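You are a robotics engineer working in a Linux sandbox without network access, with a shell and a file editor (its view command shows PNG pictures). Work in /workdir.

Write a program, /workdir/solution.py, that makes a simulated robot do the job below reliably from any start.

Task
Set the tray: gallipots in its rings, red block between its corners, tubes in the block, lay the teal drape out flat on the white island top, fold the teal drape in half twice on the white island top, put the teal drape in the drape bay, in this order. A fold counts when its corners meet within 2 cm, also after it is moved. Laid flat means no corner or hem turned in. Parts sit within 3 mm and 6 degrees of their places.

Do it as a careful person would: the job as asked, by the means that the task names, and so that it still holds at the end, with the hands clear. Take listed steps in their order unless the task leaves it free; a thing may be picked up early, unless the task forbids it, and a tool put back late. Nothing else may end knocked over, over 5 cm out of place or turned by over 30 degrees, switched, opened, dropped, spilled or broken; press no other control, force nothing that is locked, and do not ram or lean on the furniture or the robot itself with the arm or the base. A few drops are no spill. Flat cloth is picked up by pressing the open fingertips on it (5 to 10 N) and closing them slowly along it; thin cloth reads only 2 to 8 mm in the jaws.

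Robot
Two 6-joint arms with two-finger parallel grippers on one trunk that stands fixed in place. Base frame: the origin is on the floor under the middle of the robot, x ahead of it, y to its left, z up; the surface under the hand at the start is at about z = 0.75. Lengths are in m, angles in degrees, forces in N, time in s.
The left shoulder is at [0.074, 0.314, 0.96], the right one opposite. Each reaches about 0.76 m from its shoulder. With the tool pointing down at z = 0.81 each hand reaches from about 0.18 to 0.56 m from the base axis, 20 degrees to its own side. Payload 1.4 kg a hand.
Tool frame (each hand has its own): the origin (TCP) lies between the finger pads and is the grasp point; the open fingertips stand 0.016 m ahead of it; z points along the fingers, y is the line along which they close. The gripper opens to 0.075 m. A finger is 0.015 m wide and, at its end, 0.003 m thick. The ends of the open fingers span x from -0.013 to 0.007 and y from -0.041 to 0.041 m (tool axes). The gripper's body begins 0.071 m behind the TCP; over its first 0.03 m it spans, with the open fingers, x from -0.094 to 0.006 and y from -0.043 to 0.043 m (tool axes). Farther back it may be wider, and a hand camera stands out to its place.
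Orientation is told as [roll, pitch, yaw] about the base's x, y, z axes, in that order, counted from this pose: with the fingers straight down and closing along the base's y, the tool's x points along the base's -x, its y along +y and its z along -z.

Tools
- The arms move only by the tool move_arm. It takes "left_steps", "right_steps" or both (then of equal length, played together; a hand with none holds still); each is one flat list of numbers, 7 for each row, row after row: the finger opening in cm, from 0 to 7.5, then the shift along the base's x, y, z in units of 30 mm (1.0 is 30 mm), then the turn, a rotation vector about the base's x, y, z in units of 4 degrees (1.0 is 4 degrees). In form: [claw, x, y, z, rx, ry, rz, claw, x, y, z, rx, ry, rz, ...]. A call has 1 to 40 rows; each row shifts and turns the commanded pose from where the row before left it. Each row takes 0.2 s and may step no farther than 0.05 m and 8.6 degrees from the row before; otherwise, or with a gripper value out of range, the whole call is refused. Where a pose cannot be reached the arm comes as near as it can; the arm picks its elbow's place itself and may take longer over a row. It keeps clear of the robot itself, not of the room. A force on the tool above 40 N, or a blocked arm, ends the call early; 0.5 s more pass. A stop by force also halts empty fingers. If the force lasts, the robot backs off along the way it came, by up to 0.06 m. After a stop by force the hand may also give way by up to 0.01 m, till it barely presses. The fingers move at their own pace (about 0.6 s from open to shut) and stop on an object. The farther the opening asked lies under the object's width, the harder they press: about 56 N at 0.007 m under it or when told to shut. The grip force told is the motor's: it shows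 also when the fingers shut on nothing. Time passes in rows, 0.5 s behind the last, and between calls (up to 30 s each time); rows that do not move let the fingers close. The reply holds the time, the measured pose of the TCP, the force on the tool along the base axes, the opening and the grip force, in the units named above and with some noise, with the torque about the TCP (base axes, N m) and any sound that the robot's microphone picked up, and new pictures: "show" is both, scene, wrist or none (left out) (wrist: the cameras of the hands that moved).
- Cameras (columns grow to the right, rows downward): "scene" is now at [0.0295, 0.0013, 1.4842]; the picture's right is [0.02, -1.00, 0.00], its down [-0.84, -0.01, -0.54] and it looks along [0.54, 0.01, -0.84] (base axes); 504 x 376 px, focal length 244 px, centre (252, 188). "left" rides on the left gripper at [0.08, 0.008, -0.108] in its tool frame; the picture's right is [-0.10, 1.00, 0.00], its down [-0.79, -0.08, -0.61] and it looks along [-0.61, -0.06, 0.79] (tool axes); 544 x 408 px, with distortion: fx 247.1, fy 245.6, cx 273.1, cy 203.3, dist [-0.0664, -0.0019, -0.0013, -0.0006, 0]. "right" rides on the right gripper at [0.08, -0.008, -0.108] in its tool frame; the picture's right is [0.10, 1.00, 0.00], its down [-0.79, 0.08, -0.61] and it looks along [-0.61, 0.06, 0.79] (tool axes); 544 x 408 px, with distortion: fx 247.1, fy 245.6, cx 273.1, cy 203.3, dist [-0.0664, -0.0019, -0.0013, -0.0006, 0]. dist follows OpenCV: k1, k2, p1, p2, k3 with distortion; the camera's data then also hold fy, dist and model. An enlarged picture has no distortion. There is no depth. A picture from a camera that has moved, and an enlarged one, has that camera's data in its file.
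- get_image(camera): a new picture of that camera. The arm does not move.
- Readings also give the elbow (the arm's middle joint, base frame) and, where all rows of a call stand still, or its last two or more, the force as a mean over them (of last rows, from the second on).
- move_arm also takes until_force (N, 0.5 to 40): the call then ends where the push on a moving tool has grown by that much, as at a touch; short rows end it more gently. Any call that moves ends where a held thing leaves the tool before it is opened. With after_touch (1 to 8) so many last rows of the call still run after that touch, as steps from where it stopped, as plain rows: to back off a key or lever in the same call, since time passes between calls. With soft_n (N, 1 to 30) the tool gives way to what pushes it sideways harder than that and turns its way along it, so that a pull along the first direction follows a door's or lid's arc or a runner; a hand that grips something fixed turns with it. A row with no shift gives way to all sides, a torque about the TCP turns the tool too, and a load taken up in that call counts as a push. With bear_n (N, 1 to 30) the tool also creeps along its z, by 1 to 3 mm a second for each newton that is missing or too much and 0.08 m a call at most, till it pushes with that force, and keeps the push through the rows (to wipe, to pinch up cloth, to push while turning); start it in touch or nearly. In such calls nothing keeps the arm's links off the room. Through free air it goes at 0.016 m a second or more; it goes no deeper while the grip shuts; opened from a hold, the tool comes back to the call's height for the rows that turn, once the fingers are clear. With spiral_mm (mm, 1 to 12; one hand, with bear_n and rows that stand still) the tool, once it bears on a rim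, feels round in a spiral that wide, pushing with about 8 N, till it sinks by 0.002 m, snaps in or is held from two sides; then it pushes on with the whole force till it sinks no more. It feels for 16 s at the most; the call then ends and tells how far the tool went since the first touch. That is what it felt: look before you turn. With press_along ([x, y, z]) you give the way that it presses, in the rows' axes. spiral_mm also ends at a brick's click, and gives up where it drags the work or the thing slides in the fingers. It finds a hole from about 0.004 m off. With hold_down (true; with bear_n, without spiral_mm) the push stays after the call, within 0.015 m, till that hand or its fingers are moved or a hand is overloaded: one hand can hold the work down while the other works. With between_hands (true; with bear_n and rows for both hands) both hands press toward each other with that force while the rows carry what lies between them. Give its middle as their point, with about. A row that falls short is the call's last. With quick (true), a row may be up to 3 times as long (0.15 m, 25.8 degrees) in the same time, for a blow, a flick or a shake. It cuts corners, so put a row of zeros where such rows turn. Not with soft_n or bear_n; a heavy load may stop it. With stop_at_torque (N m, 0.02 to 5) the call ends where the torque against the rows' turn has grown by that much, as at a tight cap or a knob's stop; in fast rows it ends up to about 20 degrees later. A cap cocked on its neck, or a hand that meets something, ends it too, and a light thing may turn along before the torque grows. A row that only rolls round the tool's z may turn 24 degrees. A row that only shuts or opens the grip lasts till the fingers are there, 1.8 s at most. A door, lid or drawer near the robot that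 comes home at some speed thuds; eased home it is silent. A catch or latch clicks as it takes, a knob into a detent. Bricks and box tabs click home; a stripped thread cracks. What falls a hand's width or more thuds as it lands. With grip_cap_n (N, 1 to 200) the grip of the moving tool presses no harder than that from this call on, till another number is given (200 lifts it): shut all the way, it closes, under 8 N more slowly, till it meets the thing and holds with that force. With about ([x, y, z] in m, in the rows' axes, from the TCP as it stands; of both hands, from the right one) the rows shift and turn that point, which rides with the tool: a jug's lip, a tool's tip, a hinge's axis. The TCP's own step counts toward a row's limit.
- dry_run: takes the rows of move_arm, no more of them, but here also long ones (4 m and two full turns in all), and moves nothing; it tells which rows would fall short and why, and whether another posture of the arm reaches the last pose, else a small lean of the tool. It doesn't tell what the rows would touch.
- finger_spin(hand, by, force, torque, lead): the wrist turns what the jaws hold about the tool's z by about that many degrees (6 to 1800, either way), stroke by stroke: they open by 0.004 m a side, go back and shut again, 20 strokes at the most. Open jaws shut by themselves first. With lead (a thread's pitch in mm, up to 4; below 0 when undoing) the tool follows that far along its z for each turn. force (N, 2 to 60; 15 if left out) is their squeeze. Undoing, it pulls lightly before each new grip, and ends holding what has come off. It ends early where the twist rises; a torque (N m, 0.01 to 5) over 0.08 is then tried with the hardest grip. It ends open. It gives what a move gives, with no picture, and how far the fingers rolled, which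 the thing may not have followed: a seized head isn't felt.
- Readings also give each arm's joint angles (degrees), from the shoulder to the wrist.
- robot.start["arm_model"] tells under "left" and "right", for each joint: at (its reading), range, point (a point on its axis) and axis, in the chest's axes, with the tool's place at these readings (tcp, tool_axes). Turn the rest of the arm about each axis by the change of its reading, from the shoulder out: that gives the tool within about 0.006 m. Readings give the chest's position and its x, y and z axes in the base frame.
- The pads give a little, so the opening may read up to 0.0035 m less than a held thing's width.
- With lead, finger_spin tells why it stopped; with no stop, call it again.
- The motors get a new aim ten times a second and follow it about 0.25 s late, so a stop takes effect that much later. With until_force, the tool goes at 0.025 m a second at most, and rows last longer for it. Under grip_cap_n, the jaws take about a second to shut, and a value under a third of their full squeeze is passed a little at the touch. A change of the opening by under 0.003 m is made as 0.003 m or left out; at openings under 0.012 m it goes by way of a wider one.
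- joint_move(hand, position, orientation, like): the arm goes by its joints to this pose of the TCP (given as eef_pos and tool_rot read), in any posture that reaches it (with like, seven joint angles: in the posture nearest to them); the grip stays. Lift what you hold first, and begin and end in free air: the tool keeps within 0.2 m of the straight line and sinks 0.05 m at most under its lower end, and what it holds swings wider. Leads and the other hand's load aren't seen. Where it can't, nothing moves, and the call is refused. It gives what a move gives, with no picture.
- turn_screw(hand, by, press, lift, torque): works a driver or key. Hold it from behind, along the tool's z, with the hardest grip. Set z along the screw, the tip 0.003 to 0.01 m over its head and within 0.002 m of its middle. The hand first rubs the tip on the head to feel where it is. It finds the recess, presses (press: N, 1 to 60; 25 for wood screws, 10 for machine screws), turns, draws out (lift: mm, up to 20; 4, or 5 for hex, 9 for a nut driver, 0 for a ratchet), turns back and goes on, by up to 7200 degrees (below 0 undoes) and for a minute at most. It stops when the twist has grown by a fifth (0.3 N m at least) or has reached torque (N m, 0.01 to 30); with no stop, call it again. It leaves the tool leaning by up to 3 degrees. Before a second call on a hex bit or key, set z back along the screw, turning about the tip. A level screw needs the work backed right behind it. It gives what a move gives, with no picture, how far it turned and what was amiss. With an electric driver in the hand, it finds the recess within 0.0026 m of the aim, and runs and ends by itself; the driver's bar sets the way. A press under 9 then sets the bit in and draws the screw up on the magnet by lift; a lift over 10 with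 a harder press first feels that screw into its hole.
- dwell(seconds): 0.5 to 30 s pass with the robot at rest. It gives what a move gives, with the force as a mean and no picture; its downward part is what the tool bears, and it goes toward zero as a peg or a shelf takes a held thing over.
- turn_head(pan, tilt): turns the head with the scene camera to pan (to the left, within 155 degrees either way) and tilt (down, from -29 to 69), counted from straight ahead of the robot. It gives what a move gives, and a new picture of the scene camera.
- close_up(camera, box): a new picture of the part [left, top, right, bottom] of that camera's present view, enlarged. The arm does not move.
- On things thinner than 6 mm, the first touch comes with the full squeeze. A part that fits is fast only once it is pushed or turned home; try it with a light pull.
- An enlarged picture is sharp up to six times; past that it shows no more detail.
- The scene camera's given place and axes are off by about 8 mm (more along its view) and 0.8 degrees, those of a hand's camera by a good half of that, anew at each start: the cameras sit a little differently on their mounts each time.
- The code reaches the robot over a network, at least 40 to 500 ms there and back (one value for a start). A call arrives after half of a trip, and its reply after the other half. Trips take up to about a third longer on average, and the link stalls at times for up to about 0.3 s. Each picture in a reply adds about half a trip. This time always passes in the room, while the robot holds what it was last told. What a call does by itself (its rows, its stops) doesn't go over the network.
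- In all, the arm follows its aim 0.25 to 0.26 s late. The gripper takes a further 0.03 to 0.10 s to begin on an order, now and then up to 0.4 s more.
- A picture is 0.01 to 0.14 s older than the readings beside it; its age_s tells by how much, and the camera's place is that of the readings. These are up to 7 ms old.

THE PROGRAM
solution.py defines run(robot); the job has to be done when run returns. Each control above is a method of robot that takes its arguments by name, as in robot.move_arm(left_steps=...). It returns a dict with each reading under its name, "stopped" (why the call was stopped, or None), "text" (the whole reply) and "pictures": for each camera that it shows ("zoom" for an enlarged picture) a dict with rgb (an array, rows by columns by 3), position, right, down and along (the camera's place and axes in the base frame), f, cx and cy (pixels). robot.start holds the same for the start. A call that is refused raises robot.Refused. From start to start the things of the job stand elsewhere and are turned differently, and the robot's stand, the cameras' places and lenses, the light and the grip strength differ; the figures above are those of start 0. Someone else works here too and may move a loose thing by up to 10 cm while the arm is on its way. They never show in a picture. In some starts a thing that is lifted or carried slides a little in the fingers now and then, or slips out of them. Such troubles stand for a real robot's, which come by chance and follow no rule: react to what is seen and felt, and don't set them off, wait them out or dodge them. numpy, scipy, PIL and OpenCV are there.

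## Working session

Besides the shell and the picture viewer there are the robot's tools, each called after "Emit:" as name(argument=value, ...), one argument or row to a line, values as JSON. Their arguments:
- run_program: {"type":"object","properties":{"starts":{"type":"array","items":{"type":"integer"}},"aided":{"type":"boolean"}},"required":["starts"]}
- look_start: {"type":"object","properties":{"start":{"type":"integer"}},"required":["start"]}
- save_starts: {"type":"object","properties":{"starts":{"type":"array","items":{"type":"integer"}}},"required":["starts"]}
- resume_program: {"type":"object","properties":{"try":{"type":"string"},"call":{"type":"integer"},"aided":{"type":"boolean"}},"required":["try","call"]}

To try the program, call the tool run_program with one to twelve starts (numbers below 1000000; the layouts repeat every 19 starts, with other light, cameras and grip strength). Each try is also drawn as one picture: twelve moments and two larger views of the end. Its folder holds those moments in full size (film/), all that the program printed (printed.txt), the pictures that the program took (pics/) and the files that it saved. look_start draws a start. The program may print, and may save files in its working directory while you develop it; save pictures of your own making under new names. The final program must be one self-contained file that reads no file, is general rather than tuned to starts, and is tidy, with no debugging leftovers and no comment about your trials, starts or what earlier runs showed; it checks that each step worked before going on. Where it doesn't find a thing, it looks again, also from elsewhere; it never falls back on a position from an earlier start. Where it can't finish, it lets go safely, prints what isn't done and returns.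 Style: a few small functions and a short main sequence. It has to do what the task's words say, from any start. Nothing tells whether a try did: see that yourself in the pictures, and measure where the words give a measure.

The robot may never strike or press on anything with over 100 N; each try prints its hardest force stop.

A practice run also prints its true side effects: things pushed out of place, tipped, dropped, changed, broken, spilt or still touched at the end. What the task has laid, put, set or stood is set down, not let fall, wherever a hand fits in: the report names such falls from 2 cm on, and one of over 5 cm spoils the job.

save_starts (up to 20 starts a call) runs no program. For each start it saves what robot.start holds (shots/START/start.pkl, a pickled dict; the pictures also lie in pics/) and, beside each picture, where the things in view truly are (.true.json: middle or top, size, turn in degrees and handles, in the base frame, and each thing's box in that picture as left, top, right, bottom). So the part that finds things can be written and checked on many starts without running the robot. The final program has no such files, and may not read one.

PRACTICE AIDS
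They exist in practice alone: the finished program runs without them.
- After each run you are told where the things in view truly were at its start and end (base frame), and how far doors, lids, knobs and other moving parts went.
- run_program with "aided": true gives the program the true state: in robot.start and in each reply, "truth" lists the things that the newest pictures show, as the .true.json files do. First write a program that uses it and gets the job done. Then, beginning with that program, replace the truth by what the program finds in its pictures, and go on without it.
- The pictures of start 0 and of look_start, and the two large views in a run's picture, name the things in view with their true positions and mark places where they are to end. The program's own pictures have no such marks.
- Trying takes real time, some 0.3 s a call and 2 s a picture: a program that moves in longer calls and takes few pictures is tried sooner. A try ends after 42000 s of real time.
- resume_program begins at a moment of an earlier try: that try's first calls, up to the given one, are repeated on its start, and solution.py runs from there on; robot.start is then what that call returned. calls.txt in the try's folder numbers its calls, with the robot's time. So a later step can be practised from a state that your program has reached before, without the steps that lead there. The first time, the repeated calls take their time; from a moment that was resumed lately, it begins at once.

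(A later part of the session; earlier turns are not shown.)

```bash
cd /workdir && cat dev/p1_base.py && cat dev/p5_drape.py
```

```text
"""Sets the transfer tray, then spreads the teal drape, folds it twice and lays it in its bay."""
import cv2
import numpy as np
from scipy.optimize import least_squares
from scipy.spatial.transform import Rotation

TOP = 0.75                     # height of the island top
FLOOR = TOP + 0.004            # height of the tray's floor
UP = np.array([0.0, 0.0, 1.0])
FINGERS_DOWN = np.diag([-1.0, 1.0, -1.0])
OPEN = 0.075


class Failed(Exception):
    """A step did not work, and trying again has not helped."""


class Slipped(Failed):
    """A thing has left its place or the fingers; the step can begin again."""


# ---------------------------------------------------------------- geometry

def turn(vector):
    return cv2.Rodrigues(np.asarray(vector, float))[0]


def turn_between(a, b):
    return Rotation.from_matrix(b[:3, :3] @ a[:3, :3].T).as_rotvec()


def frame(origin, axes=np.eye(3)):
    pose = np.eye(4)
    pose[:3, :3], pose[:3, 3] = axes, origin
    return pose


def shifted(pose, shift, spin=(0, 0, 0)):
    """The pose moved, and turned about its own origin, in base axes."""
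    return frame(pose[:3, 3] + shift, turn(spin) @ pose[:3, :3])


def gap(a, b):
    return np.r_[b[:3, 3] - a[:3, 3], turn_between(a, b)]


def placed(pose, points):
    return np.asarray(points, float) @ pose[:3, :3].T + pose[:3, 3]


def level(xy, z):
    return np.array([xy[0], xy[1], z])


def unit(vector):
    return vector / np.linalg.norm(vector, axis=-1, keepdims=True)


def heading(vector):
    return np.degrees(np.arctan2(vector[1], vector[0]))


def toward(yaw):
    return np.array([np.cos(np.radians(yaw)), np.sin(np.radians(yaw)), 0.0])


def wrapped(angle, period=360):
    return (angle + period / 2) % period - period / 2


def hand_pose(point, yaw, lean=0.0):
    """Tool pose with a level closing line, the fingers leaning towards yaw."""
    return frame(point, turn(UP * np.radians(yaw)) @ turn([0, -np.radians(lean), 0]) @ FINGERS_DOWN)


class View:
    """A picture with its camera: `told` is the camera's pose as read, `pose` the corrected one."""

    def __init__(self, picture, correct, cast):
        axes = np.stack([picture["right"], picture["down"], picture["along"]], axis=1)
        self.told = frame(picture["position"], Rotation.from_matrix(axes).as_matrix())
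        self.correct = correct
        self.refresh()
        self.lens = np.array([[picture["f"], 0, picture["cx"] - 0.5],
                              [0, picture.get("fy", picture["f"]), picture["cy"] - 0.5], [0, 0, 1]])
        self.dist = np.array(picture.get("dist", np.zeros(5)), float)
        self.rgb = (picture["rgb"] / cast).astype(np.float32)
        self.size = np.array(self.rgb.shape[1::-1])

    def refresh(self):
        self.pose = self.correct(self.told)

    @property
    def origin(self):
        return self.pose[:3, 3]

    def project(self, points):
        local = placed(np.linalg.inv(self.pose), points)
        flat = local[..., :2] / np.maximum(local[..., 2:], 1e-3)
        x, y = np.moveaxis(np.clip(flat, -1.6, 1.6), -1, 0)
        k1, k2, p1, p2, k3 = self.dist
        r2 = x * x + y * y
        k = 1 + r2 * (k1 + r2 * (k2 + r2 * k3))
        bent = [x * k + 2 * p1 * x * y + p2 * (r2 + 2 * x * x), y * k + 2 * p2 * x * y + p1 * (r2 + 2 * y * y)]
        return np.stack(bent, axis=-1) * self.lens.diagonal()[:2] + self.lens[:2, 2]

    def local_rays(self, pixels):
        pixels = np.asarray(pixels, float).reshape(-1, 1, 2)
        if not len(pixels):
            return np.zeros((0, 3))
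        flat = cv2.undistortPointsIter(pixels, self.lens, self.dist, None, None, (3, 20, 1e-6))[:, 0]
        return np.c_[flat, np.ones(len(flat))]

    def rays(self, pixels):
        return self.local_rays(pixels) @ self.pose[:3, :3].T

    def on_level(self, pixels, z):
        return meet_level(self.origin, self.rays(pixels), z)

    def shows(self, pixels, margin=3):
        return np.all((pixels > margin) & (pixels < self.size - 1 - margin), axis=-1)

    def sample(self, image, points):
        return sample(image, self.project(points))


def meet_level(origin, rays, z):
    return origin + rays * ((z - origin[2]) / np.minimum(rays[:, 2], -1e-6))[:, None]


def sample(image, pixels):
    """Image values at fractional pixels, which come as rows by columns by 2."""
    pixels = pixels.astype(np.float32)
    return cv2.remap(image, pixels[..., 0], pixels[..., 1], cv2.INTER_LINEAR, borderMode=cv2.BORDER_REPLICATE)


def colour_cast(rgb):
    """A camera's colour cast, judged from the lighter ones of the pixels that are nearly grey."""
    some = rgb[::4, ::4].reshape(-1, 3).astype(float)
    some = some[(some.max(1) < 250) & (some.min(1) > 0.55 * some.max(1)) & (some.min(1) > 50)]
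    if len(some) < 200:
        return np.ones(3)
    some = some[some[:, 0] >= np.median(some[:, 0])]
    return np.median(some / some.mean(1, keepdims=True), axis=0)


# ---------------------------------------------------------------- arms

JOINTS = [0, 1, 3, 4, 5, 6]                                    # the third reading is no joint
FRICTION = np.radians([0.2, 0.55, 0.45, 0.45, 0.4, 0.35])      # how far a moving joint trails its aim
STIFFNESS = np.array([80.0, 80, 80, 20, 10, 10])               # N m / rad
SAG = 0.00015                                                  # m / N by which the arm bends unread
ELBOW_BENT = np.radians(27)
STAND = np.array([0.176, 0.44, 0.858])                          # the arms keep out of this box round the robot
HAND_BALLS = np.array([[0.08, 0, -0.108, 0.026], [0.03, 0, -0.14, 0.015],          # camera and its rod
                       [-0.044, 0.018, -0.112, 0.046], [-0.044, -0.018, -0.112, 0.046],
                       [-0.01, 0.042, -0.09, 0.018], [-0.01, -0.042, -0.09, 0.018], [-0.03, 0, -0.06, 0.035]])
LINK_RADII = (0.06, 0.045, 0.04, 0.04)
NO_BALLS = np.zeros((0, 4))


class Arm:
    """Kinematics of one arm, with the errors of its joint readings and of its camera's mount."""

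    def __init__(self, side, start):
        model, chest = start["arm_model"][side], np.array(start["chest position"])
        self.side = side
        self.zero = np.radians(model["at"])[JOINTS]
        self.limits = np.radians(model["range"])[JOINTS] + np.radians([4, -4])
        self.limits[2, 0] = ELBOW_BENT
        self.points = np.array(model["point"])[JOINTS] + chest
        self.axes = unit(np.array(model["axis"])[JOINTS])
        self.tool = frame(model["tcp"] + chest, Rotation.from_matrix(np.transpose(model["tool_axes"])).as_matrix())
        self.offsets, self.mount = np.zeros(6), np.zeros(6)
        self.lead = np.array([-FRICTION, FRICTION])   # aim minus angle, turning down and up
        self.way = np.zeros(6)
        self.obstacles = NO_BALLS
        self.read(start)
        self.aim, self.opening = self.angles, OPEN

    def read(self, reply):
        axes = Rotation.from_euler("xyz", reply[self.side + "_tool_rot"], degrees=True).as_matrix()
        told = frame(reply[self.side + "_eef_pos"], axes @ FINGERS_DOWN)
        self.angles = np.radians(reply[self.side + "_joint angles"])[JOINTS]
        pose, jacobian = self.forward(self.angles)
        weight = np.array([1, 1, 1, 0.1, 0.1, 0.1])
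        self.angles = self.angles + damped_solve(jacobian * weight[:, None], gap(pose, told) * weight, 0.05)
        self.told = told
        self.width = reply[self.side + "_width"]
        self.force = np.array(reply[self.side + "_contact_force"])

    def chain(self, angles):
        """The joints' points and axes, and the tool's pose, at these joint angles."""
        chain, points, axes = np.eye(4), [], []
        for point, axis, angle in zip(self.points, self.axes, angles - self.zero):
            points.append(placed(chain, point))
            axes.append(chain[:3, :3] @ axis)
            spin = turn(axis * angle)
            chain = chain @ frame(point - spin @ point, spin)
        return np.array(points), np.array(axes), chain @ self.tool

    def forward(self, angles):
        """Tool pose and Jacobian at these joint angles."""
        points, axes, pose = self.chain(angles)
        return pose, np.vstack([np.cross(axes, pose[:3, 3] - points).T, axes.T])

    def hull(self, angles):
        """Balls, as x, y, z and radius, that cover the hand and then the arm."""
        points, _, pose = self.chain(angles)
        links = [np.c_[np.linspace(a, b, 7), np.full(7, radius)]
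                 for a, b, radius in zip(points[1:], points[2:], LINK_RADII)]
        return np.vstack([np.c_[placed(pose, HAND_BALLS[:, :3]), HAND_BALLS[:, 3]], *links])

    def solve(self, pose, angles=None):
        """Joint readings that put the tool at this true pose, and whether they reach it."""
        if angles is None:
            swing = np.radians(self.bearing(pose[:3, 3])) * self.axes[0, 2]
            angles = np.r_[swing, np.radians([25, 95, 50, 90, 0])]
        weight, miss = np.array([1, 1, 1, 0.2, 0.2, 0.2]), 0
        for _ in range(30):
            now, jacobian = self.forward(angles + self.offsets)
            error = gap(now, pose) * weight
            if np.linalg.norm(error) < 5e-5 or abs(miss - np.linalg.norm(error)) < 0.01 * miss:
                break
            miss = np.linalg.norm(error)
            step = damped_solve(jacobian * weight[:, None], error, 0.01)
            angles = np.clip(angles + step * min(1, 0.4 / np.abs(step).max()), *self.limits.T)
        return angles, np.linalg.norm(error) < 1e-3

    def strain(self, pose, other=NO_BALLS, force=0):
        """How awkward a pose is: infinite where it is out of reach or the hand has no room."""
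        angles, found = self.solve(pose)
        if not found or np.any(np.abs(angles[:, None] - self.limits) < 0.05) or self.room(angles, force) < 0:
            return np.inf
        crowding = max(0, 0.045 - ball_gap(self.hull(angles + self.offsets), other))
        return max(0, 50 - np.degrees(angles[2])) + 3000 * crowding

    def reaches(self, *poses):
        return all(self.strain(pose) < np.inf for pose in poses)

    def room(self, angles, force=0):
        """The hand's distance from the robot's stand, from the island and from what stands on it."""
        aim = angles + self.yielding(angles, -UP * force) if force else angles
        told, true = self.hull(aim)[:len(HAND_BALLS)], self.hull(angles + self.offsets)
        stand = (np.abs(told[:, :3]) - told[:, 3:] - STAND).max(1).min()
        return min(stand, (true[:, 2] - true[:, 3]).min() - TOP - 0.006, ball_gap(true, self.obstacles))

    def yielding(self, angles, push):
        """How far the joints' aims have to lie beyond their angles for the tool to push so."""
        return self.forward(angles)[1][:3].T @ push / STIFFNESS

    def bearing(self, point):
        return heading(point - self.points[0])

    def true_tool(self, angles, told, offsets):
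        return self.forward(angles + offsets)[0] @ np.linalg.inv(self.forward(angles)[0]) @ told

    @property
    def pose(self):
        return self.true_tool(self.angles, self.told, self.offsets)

    @property
    def point(self):
        return self.pose[:3, 3]

    def correct_by(self, shift):
        """Takes it that the tool truly lies shifted by so much from where it was thought to be."""
        self.offsets = self.offsets + damped_solve(self.forward(self.angles)[1], np.r_[shift, 0, 0, 0], 0.02)

    def camera_correction(self):
        """A function from the camera's told pose to its true one, for the present posture."""
        angles, told = self.angles, self.told

        def correct(camera, errors=None):
            errors = np.r_[self.offsets, self.mount] if errors is None else errors
            on_tool = shifted(np.linalg.inv(told) @ camera, errors[6:9], errors[9:])
            return self.true_tool(angles, told, errors[:6]) @ on_tool
        return correct

    def aims(self, poses, push):
        """Joint aims that follow the poses, leading friction and pushing with the given force."""
        angles, aims = self.angles, []
        for pose in poses:
            before, angles = angles, self.solve(pose, angles)[0]
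            if np.linalg.norm(self.forward(angles + self.offsets)[0][:3, 3] - pose[:3, 3]) > 0.01:
                raise Failed(f"a place is out of the {self.side} arm's reach")
            self.way = np.clip(self.way + (angles - before) / np.radians(0.06), -1, 1)
            lead = (self.lead[0] * (1 - self.way) + self.lead[1] * (1 + self.way)) / 2
            aims.append(angles + lead + self.yielding(angles, push))
        self.goal = angles
        return aims

    def learn_lead(self):
        self.aim = self.angles + np.clip(self.aim - self.angles, -0.035, 0.035)
        short = np.clip(self.goal - self.angles, -0.01, 0.01) * 0.6
        self.lead += np.outer([1, 0], short * (self.way < -0.5)) + np.outer([0, 1], short * (self.way > 0.5))
        self.lead = np.clip(self.lead, np.array([-3 * FRICTION, -FRICTION]), np.array([FRICTION, 3 * FRICTION]))

    def row(self, aim, opening):
        step = gap(self.forward(self.aim)[0], self.forward(aim)[0])
        self.aim = aim
        return [opening * 100, *(step[:3] / 0.03), *(np.degrees(step[3:]) / 4)]


def ball_gap(some, others):
    gaps = np.linalg.norm(some[:, None, :3] - others[:, :3], axis=2) - some[:, 3:] - others[:, 3]
    return gaps.min(initial=1.0)


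def damped_solve(matrix, wanted, damping):
    return matrix.T @ np.linalg.solve(matrix @ matrix.T + damping ** 2 * np.eye(len(wanted)), wanted)


def steps_needed(a, b, shift, degrees):
    step = gap(a, b)
    return max(1, int(np.ceil(max(np.linalg.norm(step[:3]) / shift, np.degrees(np.linalg.norm(step[3:])) / degrees))))


class Rig:
    """The robot: moves its arms along true poses and takes pictures with corrected cameras."""

    def __init__(self, robot):
        self.robot = robot
        self.left, self.right = self.arms = [Arm(side, robot.start) for side in ("left", "right")]
        self.head_errors = np.zeros(6)
        self.casts = {camera: colour_cast(picture["rgb"]) for camera, picture in robot.start["pictures"].items()}
        self.scene = self.view(robot.start["pictures"]["scene"])
        self.eyes = {arm: (self.view(robot.start["pictures"][arm.side], arm), arm.pose) for arm in self.arms}

    def other(self, arm):
        return self.right if arm is self.left else self.left

    def hull_beside(self, arm):
        other = self.other(arm)
        return other.hull(other.angles + other.offsets)

    def view(self, picture, arm=None):
        if arm:
            return View(picture, arm.camera_correction(), self.casts[arm.side])
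        return View(picture, self.correct_head, self.casts["scene"])

    def correct_head(self, camera, errors=None):
        errors = self.head_errors if errors is None else errors
        return camera @ frame(errors[:3], turn(errors[3:]))

    def call(self, tool, **arguments):
        reply = getattr(self.robot, tool)(**arguments)
        for arm in self.arms:
            if arm.side + "_eef_pos" in reply:
< truncated lines 350-533 >
...])))
            if abs(lower) < 0.004 and abs(off) < 0.004:
                break
        inner = level(hold.tip + hold.inward * opening / 2, TOP)
        poses = [hold.pose(inner - hold.inward * max(width, 0.003) / 2, lean, tilt) for width, tilt in zip(widths, tilts)]
        if rig.play({arm: arm.aims(poses[1:], -force * UP)}, {arm: widths[1:]}):
            rig.grip([arm], 0)
        poses = [shifted(pose, UP * 0.012) for pose in poses]
        rig.move({arm: poses[-1:]}, speed=0.05, learn=False)
        hold.taken = (inner - hold.hem) @ hold.inward
        log('NOTE scoop', arm.side, arm.width, 'taken', round(hold.taken, 4), 'reach', round((inner - hold.corner) @ hold.along, 4))
        stage_note(rig, hold)
        if arm.width > least:
            hold.reach, hold.start, hold.lean = (inner - hold.corner) @ hold.along, inner, lean
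            return
        rig.play({arm: arm.aims(poses[::-1], np.zeros(3))}, {arm: widths[::-1]})
        rig.move({arm: [shifted(poses[0], UP * 0.04)]})
    raise Failed("the drape's hem could not be picked up")


def gather(rig, hold):
    """Sets a fingertip on the table on either side of a corner, and shuts them on all its layers."""
    arm, force = hold.arm, 9
    for hold.reach in hold.reach + np.array([0, 0.003, 0.006]):
        arm.opening, hold.lean = min(OPEN, 3 * hold.reach + 0.022), 6
        view, hold.lean = look_at_hem(rig, hold, 0), 42
        for _ in range(4):
            lean, _ = hold.ease([hold.place(hold.corner)], 0, rig.hull_beside(arm), [0], force)
            lower = rig.press(arm, hold.pose(hold.place(hold.corner), lean, 0), force)
            view.refresh()
            hold.sight(view, 0.04)
            if max(abs(lower), apart(hold.tip, hold.place(hold.corner))) < 0.004:
                break
        pose, hold.start = hold.pose(level(hold.tip, TOP), lean, 0), level(hold.tip, TOP)
        widths = np.r_[np.arange(arm.opening - 0.008, 0.0115, -0.008), 0]
        if rig.play({arm: arm.aims([pose] * len(widths), -force * UP)}, {arm: widths}):
            rig.grip([arm], 0)
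        log('NOTE key gather', arm.side[0], arm.width, 'lean', lean, ((hold.tip - hold.corner) @ np.c_[hold.inward, hold.along] * 1000).round())
        taken = (hold.tip - hold.corner) @ (hold.inward + hold.along) / 2
        rig.move({arm: [shifted(pose, UP * 0.012)]}, speed=0.05, learn=False)
        if arm.width > 0.0008:
            hold.reach, hold.taken, hold.lean = taken, taken, lean
            return
        rig.grip([arm], OPEN)
        rig.move({arm: [shifted(pose, UP * 0.05)]})
    raise Failed("the drape's corner could not be picked up")


def carry(rig, ways, tilts=None, speed=0.12, push=(0, 0, 0)):
    """Takes the fingertips of each hold through its points, all in step; tilts holds yaw, lean and roll for each."""
    last, paths = {hold: hold.tip for hold in ways}, {hold.arm: [] for hold in ways}
    hulls = {arm: arm.hull(arm.angles + arm.offsets) for arm in rig.arms}
    for index, ends in enumerate(zip(*ways.values())):
        count = int(max(np.linalg.norm(end - last[hold]) for hold, end in zip(ways, ends)) / (0.6 * speed)) + 1
        for hold, tilt in zip(ways, np.broadcast_to(tilts[index], (2, 3)) if tilts else []):
            hold.yaw, hold.lean, hold.roll = tilt * [hold.side, getattr(hold,"flip",1), 1]
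        for tips in np.linspace(list(last.values()), ends, count + 1)[1:]:
            for hold, tip in zip(ways, tips):
                arm, other = hold.arm, hulls[rig.other(hold.arm)]
                pose = hold.pose(tip, *hold.ease([tip], hold.roll, other))
                paths[arm].append(pose)
                hulls[arm] = arm.hull(arm.solve(pose)[0] + arm.offsets)
        last = dict(zip(ways, ends))
    if rig.move(paths, speed=speed, push=push) or any(hold.arm.opening == 0 and hold.arm.width < 0.0008 for hold in ways):
        raise Slipped("the drape slipped out of the fingers")


def let_go(rig, ends):
    """Opens the fingers at these places just over the top, so that the hem unrolls and lies flat, and withdraws."""
    rig.settle({hold.arm: shifted(hold.arm.pose, end - hold.tip) for hold, end in ends.items()}, 0.0015, 2)
    note_release(rig, ends)
    rig.grip(rig.arms, 0.06, 3)
    carry(rig, {hold: hold.tip + np.outer([0.035, 0.08], UP) for hold in ends})
    rest(rig, rig.arms)


def rest(rig, arms):
    for arm in arms[::-1]:
        rig.travel({arm: rest_pose(arm)})


# ---------------------------------------------------------------- sliding the drape under the fingertips

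def touch_cloth(rig, arm, point, force, lean=0, opening=0.012, yaw=None):
    """Presses the fingertips on the cloth, and returns the hand's place."""
    tip = level(point, CLOTH)
    hold = Hold(arm, tip, toward(90), 0, toward(0), arm.bearing(tip) if yaw is None else yaw, lean)
    pose = hold.pose(tip, *hold.ease([tip, tip + UP * 0.04], 0, rig.hull_beside(arm), [0], force))
    arm.opening = opening
    rig.travel({arm: shifted(pose, UP * 0.04)})
    for _ in range(3):
        if abs(rig.press(arm, pose, force)) < 0.004:
            break
    return hold


def lift_fingers(rig, holds):
    carry(rig, {hold: hold.tip + np.outer([0.012, 0.045], UP) for hold in holds}, speed=0.08)


def slide_cloth(rig, arm, point, shift):
    """Presses the fingertips on the cloth and slides it along."""
    hold = touch_cloth(rig, arm, point, 5)
    end, way = hold.tip + shift, unit(shift)
    for lead in (0, 1, 1):
        short = (end - hold.tip) @ way
        if short > 0.002:
            carry(rig, {hold: [end + way * short * lead]}, speed=0.04, push=5 * (0.5 * way - UP))
    lift_fingers(rig, [hold])


# ---------------------------------------------------------------- spreading, folding and stowing the drape

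def within_reach(rig):
    """The ends of the drape's near hem, after they have been pushed clear of the robot."""
    for _ in range(3):
        left, right = near_hem(survey_drape(rig))
        across = unit(left - right)
        ends = [(rig.left, left, -across), (rig.right, right, across)]
        close = [(arm, end, along) for arm, end, along in ends if end[0] < 0.258]
        for arm, end, along in close:
            slide_cloth(rig, arm, end + np.cross(across, UP) * 0.05 + along * 0.05, toward(0) * (0.28 - end[0]))
            rest(rig, [arm])
        if not close:
            return left, right
    raise Failed("the drape's hem lies too near the robot")


def spread(rig, tray):
    """Lifts the drape by its near hem till it hangs free, swings it out and lays it down towards the robot."""
    left, right = within_reach(rig)
    across = unit(left - right)
    inward = np.cross(across, UP)
    holds = [Hold(rig.left, left, -across, P['spread'], inward, -90), Hold(rig.right, right, across, P['spread'], inward, -90)]
    for hold in holds:
        scoop(rig, hold, 0.035)
    high = DRAPE[0] - holds[0].taken + 0.035
    carry(rig, {hold: [hold.start + inward * 0.1 + UP * 0.17, hold.start + inward * 0.12 + UP * high] for hold in holds},
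          [(90, 0, 20), (90, 0, 60)])
    rim = placed(tray, TRAY_RIM).min(0)
    corner = level([max(0.262, rim[0] - 0.017), rim[1] - 0.037], TOP)
    span, run = DRAPE[1] + 0.006 - holds[0].reach - holds[1].reach, 0.625 - corner[0]
    for hold in holds:
        hold.inward, hold.lean = toward(0), 0
    ends = {hold: corner + [hold.taken, -holds[0].reach - aside, 0] for hold, aside in zip(holds, (0, span))}
    carry(rig, {hold: [end + [run - 0.135, 0, high]] for hold, end in ends.items()}, [(90, 0, 75)])
    rig.call("dwell", seconds=1.5)
    path = np.array([[run, 0, high], [run - 0.02, 0, run - 0.02], [0.2, 0, 0.225], [0.04, 0, 0.07]])
    carry(rig, {hold: end + path for hold, end in ends.items()}, [(90, 0, roll) for roll in (75, 70, 45, 36)], speed=0.23)
    ends = {hold: end + [0.006, 0, 0.028] for hold, end in ends.items()}
    carry(rig, {hold: [end] for hold, end in ends.items()}, speed=0.08)
    let_go(rig, ends)


def smooth(rig, corners):
    """Draws the last two of the corners outwards where a ridge keeps a side short."""
    for other, end, beside in (corners[[0, 3, 2]], corners[[1, 2, 3]]):
        way, short = unit(end - other), DRAPE[0] - np.linalg.norm(end - other)
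        if short > 0.012:
            slide_cloth(rig, rig.right, end - way * 0.06 + unit(beside - end) * 0.045, way * min(short - 0.004, 0.05))
    rest(rig, [rig.right])


def lay_flat(rig, tray):
    for _ in range(4):
        spread(rig, tray)
        for order in (1, -1, 1, None):
            points = survey_drape(rig)
            if has_size(points, DRAPE, 0.015):
                log('NOTE key blunt', np.array(blunt_corners(points)).astype(int))
                if not any(blunt_corners(points)):
                    return
                break
            if order:
                log('NOTE key smooth', order)
                smooth(rig, four_corners(points)[::order])
    raise Failed("the drape would not lie flat")


def flatten_corner(rig):
    """Brushes over the far right corner, outwards and just above the cloth, and presses its tip down."""
    corners = four_corners(survey_drape(rig))
    corner, out = corners[2], unit(unit(corners[2] - corners[1]) + unit(corners[2] - corners[3]))
    hold = touch_cloth(rig, rig.right, corner - out * 0.06, 3, 18, 0.012, heading(out) + 30)
    start = hold.tip
    carry(rig, {hold: start + np.array([[0, 0.005], [0.056, 0.004]]) @ [out, UP]}, speed=0.04)
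    lift_fingers(rig, [hold])
    rest(rig, [rig.right])


def near_holds(rig, reaches, yaws):
    left, right, far_right, far_left = four_corners(survey_drape(rig))
    way = unit(far_left + far_right - left - right)
    across = np.cross(way, UP)
    return [Hold(*place, way, yaw) for *place, yaw in zip(rig.arms, (left, right), (across, -across), reaches, yaws)]


def take_hem(rig):
    holds = near_holds(rig, (P['r1'], P['r1']), (-90, -90))
    for hold in holds[::-1]:
        scoop(rig, hold, P['bite'])
    return holds


def landing_places(holds, free):
    """Where the fingertips let go for the held corners to fall on the free ones, without stretching the hem."""
    left, right = (level(free[hold], TOP) + hold.along * (hold.reach + hold.lead[0])
                   - hold.inward * (hold.taken + hold.lead[1]) for hold in holds)
    excess = max(0, apart(left, right) - apart(holds[0].start, holds[1].start) + 0.002)
    log('NOTE closer', round(excess, 4))
    return dict(zip(holds, (left + holds[0].along * excess / 2, right + holds[1].along * excess / 2)))


def fold(rig, holds, length, far, tilts):
    """Lifts the held corners till the far ones are drawn within reach, and turns them over onto those."""
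    way, near = holds[0].inward, np.mean([hold.corner[0] for hold in holds])
    taken = np.mean([hold.taken for hold in holds])
    ahead, half, high = 0.25 - near - taken, length / 2 - 0.018 - taken, length + 0.325 - taken - far
    rise = np.outer([0, ahead, ahead, ahead + 0.03], way) + np.outer([0.06, half, high, half], UP)
    carry(rig, {hold: hold.start + hold.along * 0.003 + rise for hold in holds}, tilts[:4])
    free, seen = {hold: hold.corner + way * (far - near) for hold in holds}, set()
    for stages in ([], [(0.5, 0.7)], [(0.27, 0.5)]):
        if stages:
            carry(rig, {hold: end + half * np.array(stages) @ [-way, UP]
                        for hold, end in landing_places(holds, free).items()}, speed=0.1)
        for hold in holds[::-1]:
            corner = sight_corner(teal_outline(rig.look(hold.arm)), free[hold], hold.along, -way, 0.06)
            note_free(hold, corner, free)
            if corner is not None:
                for other in set(holds) - seen - {hold}:
                    free[other] = free[other] + corner - free[hold]
                free[hold] = corner
                seen.add(hold)
    ends = {hold: end + UP * P['H'] for hold, end in landing_places(holds, free).items()}
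    carry(rig, {hold: [end + (UP - way) * 0.02, end] for hold, end in ends.items()}, tilts[4:], 0.08)
    FREE[0] = free
    let_go(rig, ends)


def fold_once(rig, tray):
    holds = left, right = take_hem(rig)
    left.lead, right.lead = (0, 0.012), (0.008, 0.009)
    far = max(0.46, tray[0, 3] + 0.145)
    fold(rig, holds, DRAPE[0], far, [(90, 0, roll) for roll in (0, 0, 0, 0, -18, -30)])


def fold_again(rig, tray):
    holds = left, right = near_holds(rig, (0.03, P['r2']), (-90, 90))
    left.lean = right.lean = 30
    scoop(rig, right, P['bite2'], P['thick'], 0.003)
    scoop(rig, left, 0.035, 0.0015)
    left.lead, right.lead = (0.004, 0.012), (0.006, 0.006)
    fold(rig, holds, DRAPE[1], 0.47, [(90, 24, roll) for roll in (0, 0, 0, 0, -18, -30)])


def press_crease(rig):
    """Presses the open fingertips on the crease, all along it."""
    points = survey_drape(rig)
    left, right = four_corners(points)[:2]
    along, last = unit(right - left), apart(left, right) - OPEN - 0.016
    for start in np.unique(np.minimum([0, 0.025, 0.05, 0.15, 0.175, 0.2, last], last)):
        spot = left + along * (start + OPEN / 2 + 0.008)
        edge = sight_hem(points, spot, np.cross(UP, along))
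        spot = (spot if edge is None else edge) + np.cross(UP, along) * 0.008
        lift_fingers(rig, [touch_cloth(rig, rig.right, spot, 8, opening=OPEN, yaw=heading(along) + 90)])
    rest(rig, [rig.right])


def right_rim(tray):
    return placed(tray, TRAY_RIM)[:, 1].min()


def turn_right(rig, places, spots):
    """Slides the folded drape through these places, turning it by a quarter under a fingertip of each hand."""
    corners = four_corners(survey_drape(rig))
    knots = np.vstack([[*corners.mean(0)[:2], heading([1, -1, -1, 1] @ corners) - 90], np.c_[places, [-30, -60, -93]]])
    path = np.vstack([knots[0], *(np.linspace(a, b, 4)[1:] for a, b in zip(knots, knots[1:]))])
    ways = {}
    for arm, spot, lean in zip(rig.arms, spots, (30, 12)):
        first, *tips = [placed(upright(level(place, CLOTH), place[2]), [*spot, 0]) for place in path]
        ways[touch_cloth(rig, arm, first, 4, lean, 0.004)] = tips
    carry(rig, ways, speed=0.08, push=-4 * UP)
    lift_fingers(rig, ways)
    rest(rig, rig.arms)


def turn_strip(rig, tray):
    rim = right_rim(tray)
    turn_right(rig, [(0.43, rim - 0.232), (0.47, rim - 0.21), (0.5, rim - 0.165)], [(-0.078, 0.03), (0.06, -0.125)])


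def stow(rig, tray):
    """Slides the packet beside the bay, and draws it over the rim by the corner where its creases meet."""
    corners = four_corners(survey_drape(rig))
    slide_cloth(rig, rig.right, corners.mean(0), level(placed(tray, BAY + [-0.01, -0.2, 0]), CLOTH) - corners[0])
    rest(rig, [rig.right])
    hold = near_holds(rig, (0.018, 0), (-45, 45))[0]
    gather(rig, hold)
    path = placed(tray, BAY + [[0.035, -0.19, 0.04], [0.07, -0.125, 0.05], [0.045, -0.03, 0.04], [-0.01, 0.045, 0.03],
                               [-0.075, 0.094, 0.014]])
    carry(rig, {hold: path}, [(yaw, 24, 0) for yaw in (58, 78, 74, 65, 54)], 0.08)
    let_go(rig, {hold: path[-1]})
```

```bash
cd /workdir && sed -n 345,500p dev/p1_base.py && sed -n 1,85p dev/p5_drape.py && grep -c . solution.py && tail -5 solution.py
```

```text
    def call(self, tool, **arguments):
        reply = getattr(self.robot, tool)(**arguments)
        for arm in self.arms:
            if arm.side + "_eef_pos" in reply:
                arm.read(reply)
        return reply

    def look(self, arm=None):
        """A whole picture from this arm's camera, or from the head's."""
        camera = arm.side if arm else "scene"
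        view = self.view(self.call("get_image", camera=camera)["pictures"][camera], arm)
        if not arm:
            self.scene = view
        return view

    def zoom(self, points, arm=None):
        """A picture from this arm's camera, or from the head's, enlarged to hold these points."""
        whole = self.scene
        if arm:
            whole, hand = self.eyes[arm]
            points = placed(hand @ np.linalg.inv(arm.pose), points)
        pixels, size = whole.project(points), whole.size
        half = size / 2 * np.clip((np.ptp(pixels, axis=0) / size).max(), 1 / 6, 1)
        middle = np.clip((pixels.min(0) + pixels.max(0)) / 2, half, size - half)
        box = [int(round(edge)) for edge in (*(middle - half), *(middle + half))]
        return self.view(self.call("close_up", camera=arm.side if arm else "scene", box=box)["pictures"]["zoom"], arm)

    def play(self, aims, openings=None, **options):
        """Sends the arms through joint aims; returns why they were stopped, or None."""
        if self.clearance(aims) < 0.008:
            raise Failed("the arms would get in each other's way")
        rows, longest = {arm: [] for arm in aims}, (0.14, 24) if options.get("quick") else (0.047, 8)
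        for index in range(len(next(iter(aims.values())))):
            ends = {arm: (arm.aim, aims[arm][index]) for arm in aims}
            parts = max(steps_needed(arm.forward(a)[0], arm.forward(b)[0], *longest) for arm, (a, b) in ends.items())
            for arm, (a, b) in ends.items():
                opening = openings[arm][index] if openings else arm.opening
                rows[arm] += [arm.row(a + (b - a) * (part + 1) / parts, opening) for part in range(parts)]
                arm.opening = opening
        for first in range(0, len(next(iter(rows.values()))), 40):
            steps = {arm.side + "_steps": np.ravel(rows[arm][first:first + 40]).tolist() for arm in aims}
            reply = self.call("move_arm", **steps, **options)
            halted = [arm for arm in aims if reply["stopped"] or f"{arm.side} hand out of reach" in reply["text"]]
            for arm in halted:
                arm.aim, arm.way = arm.angles, np.zeros(6)
            if halted:
                return reply["stopped"] or "out of reach"
        return None

    def clearance(self, aims):
        """How near the arms come to each other on their way through these joint aims."""
        count = len(next(iter(aims.values())))
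        hulls = [[arm.hull(angles + arm.offsets) for angles in aims.get(arm, [arm.angles] * count)] for arm in self.arms]
        return min(map(ball_gap, *hulls))

    def move(self, paths, speed=0.18, push=(0, 0, 0), learn=True, **options):
        """Takes each arm in straight lines through its poses, all in step."""
        last, poses = {arm: arm.pose for arm in paths}, {arm: [] for arm in paths}
        for index in range(len(next(iter(paths.values())))):
            count = max(steps_needed(last[arm], paths[arm][index], speed * 0.2, 7.5) for arm in paths)
            for arm in paths:
                step = gap(last[arm], paths[arm][index])
                poses[arm] += [shifted(last[arm], step[:3] * part, step[3:] * part)
                               for part in np.arange(1, count + 1) / count]
                last[arm] = paths[arm][index]
        stopped = self.play({arm: arm.aims(poses[arm], np.array(push)) for arm in paths}, **options)
        if learn and not stopped and not np.any(push):
            for arm in paths:
                arm.learn_lead()
        return stopped

    def travel(self, goals, **options):
        """Swings each arm through the free air to its pose, round its own base and evenly in height."""
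        if not all(arm.solve(pose)[1] for arm, pose in goals.items()):
            raise Failed("a place is out of reach")
        ends = {arm: (arm.angles, arm.solve(pose)[0]) for arm, pose in goals.items()}
        count = max(max(steps_needed(arm.pose, goals[arm], 0.033, 5.5), int(np.abs(b - a).max() / 0.11))
                    for arm, (a, b) in ends.items())
        paths = {arm: [arm.forward(angles + arm.offsets)[0] for angles in np.linspace(a, b, count + 1)[1:]]
                 for arm, (a, b) in ends.items()}
        for arm, path in paths.items():
            for pose, z in zip(path, np.linspace(arm.point[2], path[-1][2, 3], count + 1)[1:]):
                pose[2, 3] = z
        return self.move(paths, speed=0.23, **options)

    def settle(self, poses, within=0.001, tries=4):
        """Repeats a move until friction leaves the tools no farther off than that."""
        for _ in range(tries):
            off = {arm: [pose] for arm, pose in poses.items() if np.linalg.norm(pose[:3, 3] - arm.point) > within}
            if not off or self.move(off):
                break

    def press(self, arm, pose, force):
        """Presses on a surface that is expected at this pose; returns how much lower it was felt."""
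        self.move({arm: [shifted(pose, UP * 0.012)]}, speed=0.1)
        stages = [(0.009, 0), (0.006, 0), (0.003, 0), (0, 0), (0, 1 / 3), (0, 2 / 3), (0, 1)]
        self.play({arm: [arm.aims([shifted(pose, UP * z)], -UP * force * part)[0] for z, part in stages]})
        lower = pose[2, 3] - arm.point[2] - force * SAG
        arm.correct_by(UP * lower)
        return lower

    def grip(self, arms, opening, steps=1, **options):
        openings = {arm: np.linspace(arm.opening, opening, steps + 1)[1:] for arm in arms}
        return self.play({arm: [arm.aim] * steps for arm in arms}, openings, **options)



# ---------------------------------------------------------------- holding the drape by a hem

FINGER_END = 0.016
BESIDE = 0.008                 # a hem is taken with one finger on it and one so far beside it
LEANS, ROLLS = np.arange(-36, 73, 6), np.arange(-42, 91, 6)


class Hold:
    """A hand's place on a hem, so far along it from a corner; `inward` points across the hem into the cloth."""

    def __init__(self, arm, corner, along, reach, inward, yaw, lean=0):
        self.arm, self.corner, self.along, self.reach, self.inward = arm, corner, along, reach, inward
        self.side, self.yaw, self.lean, self.roll = np.sign(yaw), yaw, lean, 0

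    @property
    def tip(self):
        return placed(self.arm.pose, [0, 0, FINGER_END])

    def pose(self, tip, lean, roll):
        """The tool's pose, leaning along the hem and rolled inwards about it, with the fingertips there."""
        upright = hand_pose(tip, heading(self.inward) + self.yaw, lean)
        axes = turn(np.cross(self.inward, UP) * np.radians(roll)) @ upright[:3, :3]
        return frame(tip - axes @ [0, 0, FINGER_END], axes)

    def place(self, corner):
        """Where the fingertips belong when the corner lies there."""
        return level(corner + (self.along + self.inward) * self.reach, TOP)

    def sight(self, view, doubt):
        """Finds the corner, and the hand's place on the hem, in a picture; tells whether both show."""
        points = teal_outline(view)
        corner = sight_corner(points, self.corner, self.along, self.inward, doubt) if self.reach else self.corner
        hem = None if corner is None else sight_hem(points, corner + self.along * self.reach, self.inward)
        if hem is not None:
            self.corner, self.hem = corner, level(hem, TOP)
        return hem is not None

    def ease(self, tips, roll, other, rolls=ROLLS, force=0):
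        """The lean and roll nearest to the wanted ones that reach these places at ease beside the other arm."""
        best = (np.inf, None)
        for cost, *tilt in sorted((1.5 * abs(a - self.lean) + abs(b - roll), a, b) for a in LEANS for b in rolls):
            if cost >= best[0]:
                break
            for tip in tips:
                cost += self.arm.strain(self.pose(tip, *tilt), other, force) / len(tips) if cost < best[0] else 0
            best = min(best, (cost, tilt), key=lambda option: option[0])
        if best[1] is None:
            raise Failed(f"the drape is out of the {self.arm.side} arm's reach")
        return best[1]


def look_at_hem(rig, hold, tilt):
    """Brings the hand over its place on the hem, and returns a picture that shows the corner."""
    arm = hold.arm
    for back, doubt in ((0.07, 0.04), (0.15, 0.12), (0.07, 0.04), (0.11, 0.12), (0.07, 0.04)):
        tip = level(hold.corner + hold.along * hold.reach + hold.inward * 0.01, TOP)
        away = unit(UP * 0.4 - hold.pose(tip, *hold.ease([tip], tilt, NO_BALLS))[:3, 2])
        over = tip + away * back
        rig.travel({arm: hold.pose(over, *hold.ease([tip + UP * 0.01, over], tilt, rig.hull_beside(arm)))})
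        view = rig.look(arm)
        if hold.sight(view, doubt) and doubt < 0.05:
            return view
    raise Slipped("the drape's hem was not where it had been seen")


def scoop(rig, hold, bite, thickness=0.0006, least=0.0008):
    """Presses one fingertip on the cloth and sweeps the hem up against it with the other, till the jaws read the least."""
    arm, force = hold.arm, 10
    for bite in bite + np.array([0, 0.003, 0.006, 0.009, 0.012]):
        arm.opening = opening = bite + BESIDE
        widths = np.r_[np.arange(opening, 0.0115, -0.005), 0]
        tilts = np.degrees(thickness / np.maximum(widths, 0.02))
        view = look_at_hem(rig, hold, tilts[0])
        for _ in range(4):
            tip = hold.hem + hold.inward * (bite - opening / 2)
            lean, _ = hold.ease([tip, tip + hold.inward * opening / 2], tilts[0], rig.hull_beside(arm), tilts[:1], force)
            lower = rig.press(arm, hold.pose(tip, lean, tilts[0]), force)
            view.refresh()
            hold.sight(view, 0.04)
            off = (hold.tip - hold.hem) @ hold.inward + opening / 2 - bite
            log('NOTE press', arm.side, round(lower, 4), 'lean', lean, 'off', round(off, 4), 'J3', round(np.degrees(arm.angles[2])))
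            if abs(lower) < 0.004 and abs(off) < 0.004:
                break
1458
    trace_hem(rig,right,left)
    return holds
@guarded
def run(robot):
    rig,tray=begin(robot); set_tubes(rig,tray); cloth_chain(rig,tray,2)
```

Emit:
resume_program(
  try="081_start4",
  call=53,
  aided=true,
)

```text
start 4: the program ran to its end; ended at 167 s after 34 calls; force stops 0; side effects: et drape is still touched; picture: runs/092_start4/film.png
truly, at the start (base frame, m): steel gallipot middle [0.306, 0.308, 0.765], turned -158.0 degrees; steel gallipot middle [0.438, 0.328, 0.765], turned -105.0 degrees; red tube block middle [0.497, 0.331, 0.764], turned -91.0 degrees; flushing tube middle [0.553, 0.345, 0.794], turned -90.0 degrees; flushing tube middle [0.597, 0.345, 0.794], turned -90.0 degrees; teal drape middle [0.443, -0.259, 0.756], its own corners [[0.305, -0.148, 0.751], [0.378, -0.493, 0.751], [0.554, -0.357, 0.751], [0.486, -0.026, 0.751]], 47% lying open; white island top top [0.525, -0.215, 0.75], turned -90.0 degrees; drape bay top [0.536, 0.13, 0.754], turned -90.0 degrees; transfer tray middle [0.478, 0.13, 0.76], turned -90.0 degrees; island labels drawer middle [0.41, 0.065, 0.617], slid to 0.0 (shut 0.0, open 0.361); white tube stand middle [0.575, 0.345, 0.763], turned -90.0 degrees
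truly, at the end (base frame, m): red tube block middle [0.497, 0.331, 0.764], turned -91.0 degrees; flushing tube middle [0.553, 0.345, 0.794], turned -90.0 degrees; flushing tube middle [0.597, 0.345, 0.794], turned -90.0 degrees; teal drape middle [0.387, -0.166, 0.771], its own corners [[0.306, -0.046, 0.912], [0.233, -0.231, 0.709], [0.577, -0.336, 0.751], [0.549, -0.001, 0.773]], 69% lying open; white island top top [0.525, -0.215, 0.75], turned -90.0 degrees; transfer tray middle [0.478, 0.13, 0.76], turned -90.0 degrees; island labels drawer middle [0.41, 0.065, 0.617], slid to 0.0 (shut 0.0, open 0.361); island denuding drawer middle [0.41, -0.545, 0.617], slid to 0.0 (shut 0.0, open 0.361)
truly, parts that move: island labels drawer slides from 0 (shut) to 361 (open) mm: 0 at the start, 0 to 0 on the way, 0 at the end; island denuding drawer slides from 0 (shut) to 361 (open) mm: 0 at the start, 0 to 0 on the way, 0 at the end; island tissue drawer slides from 0 (shut) to 361 (open) mm: 0 at the start, 0 to 0 on the way, 0 at the end; island blocks drawer slides from 0 (shut) to 361 (open) mm: 0 at the start, 0 to 0 on the way, 0 at the end; island fourth cable flap turns from 0 (shut) to 95 (open) degrees: -0 at the start, -0 to -0 on the way, -0 at the end; island third cable flap turns from 0 (shut) to 95 (open) degrees: -0 at the start, -0 to -0 on the way, -0 at the end
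```

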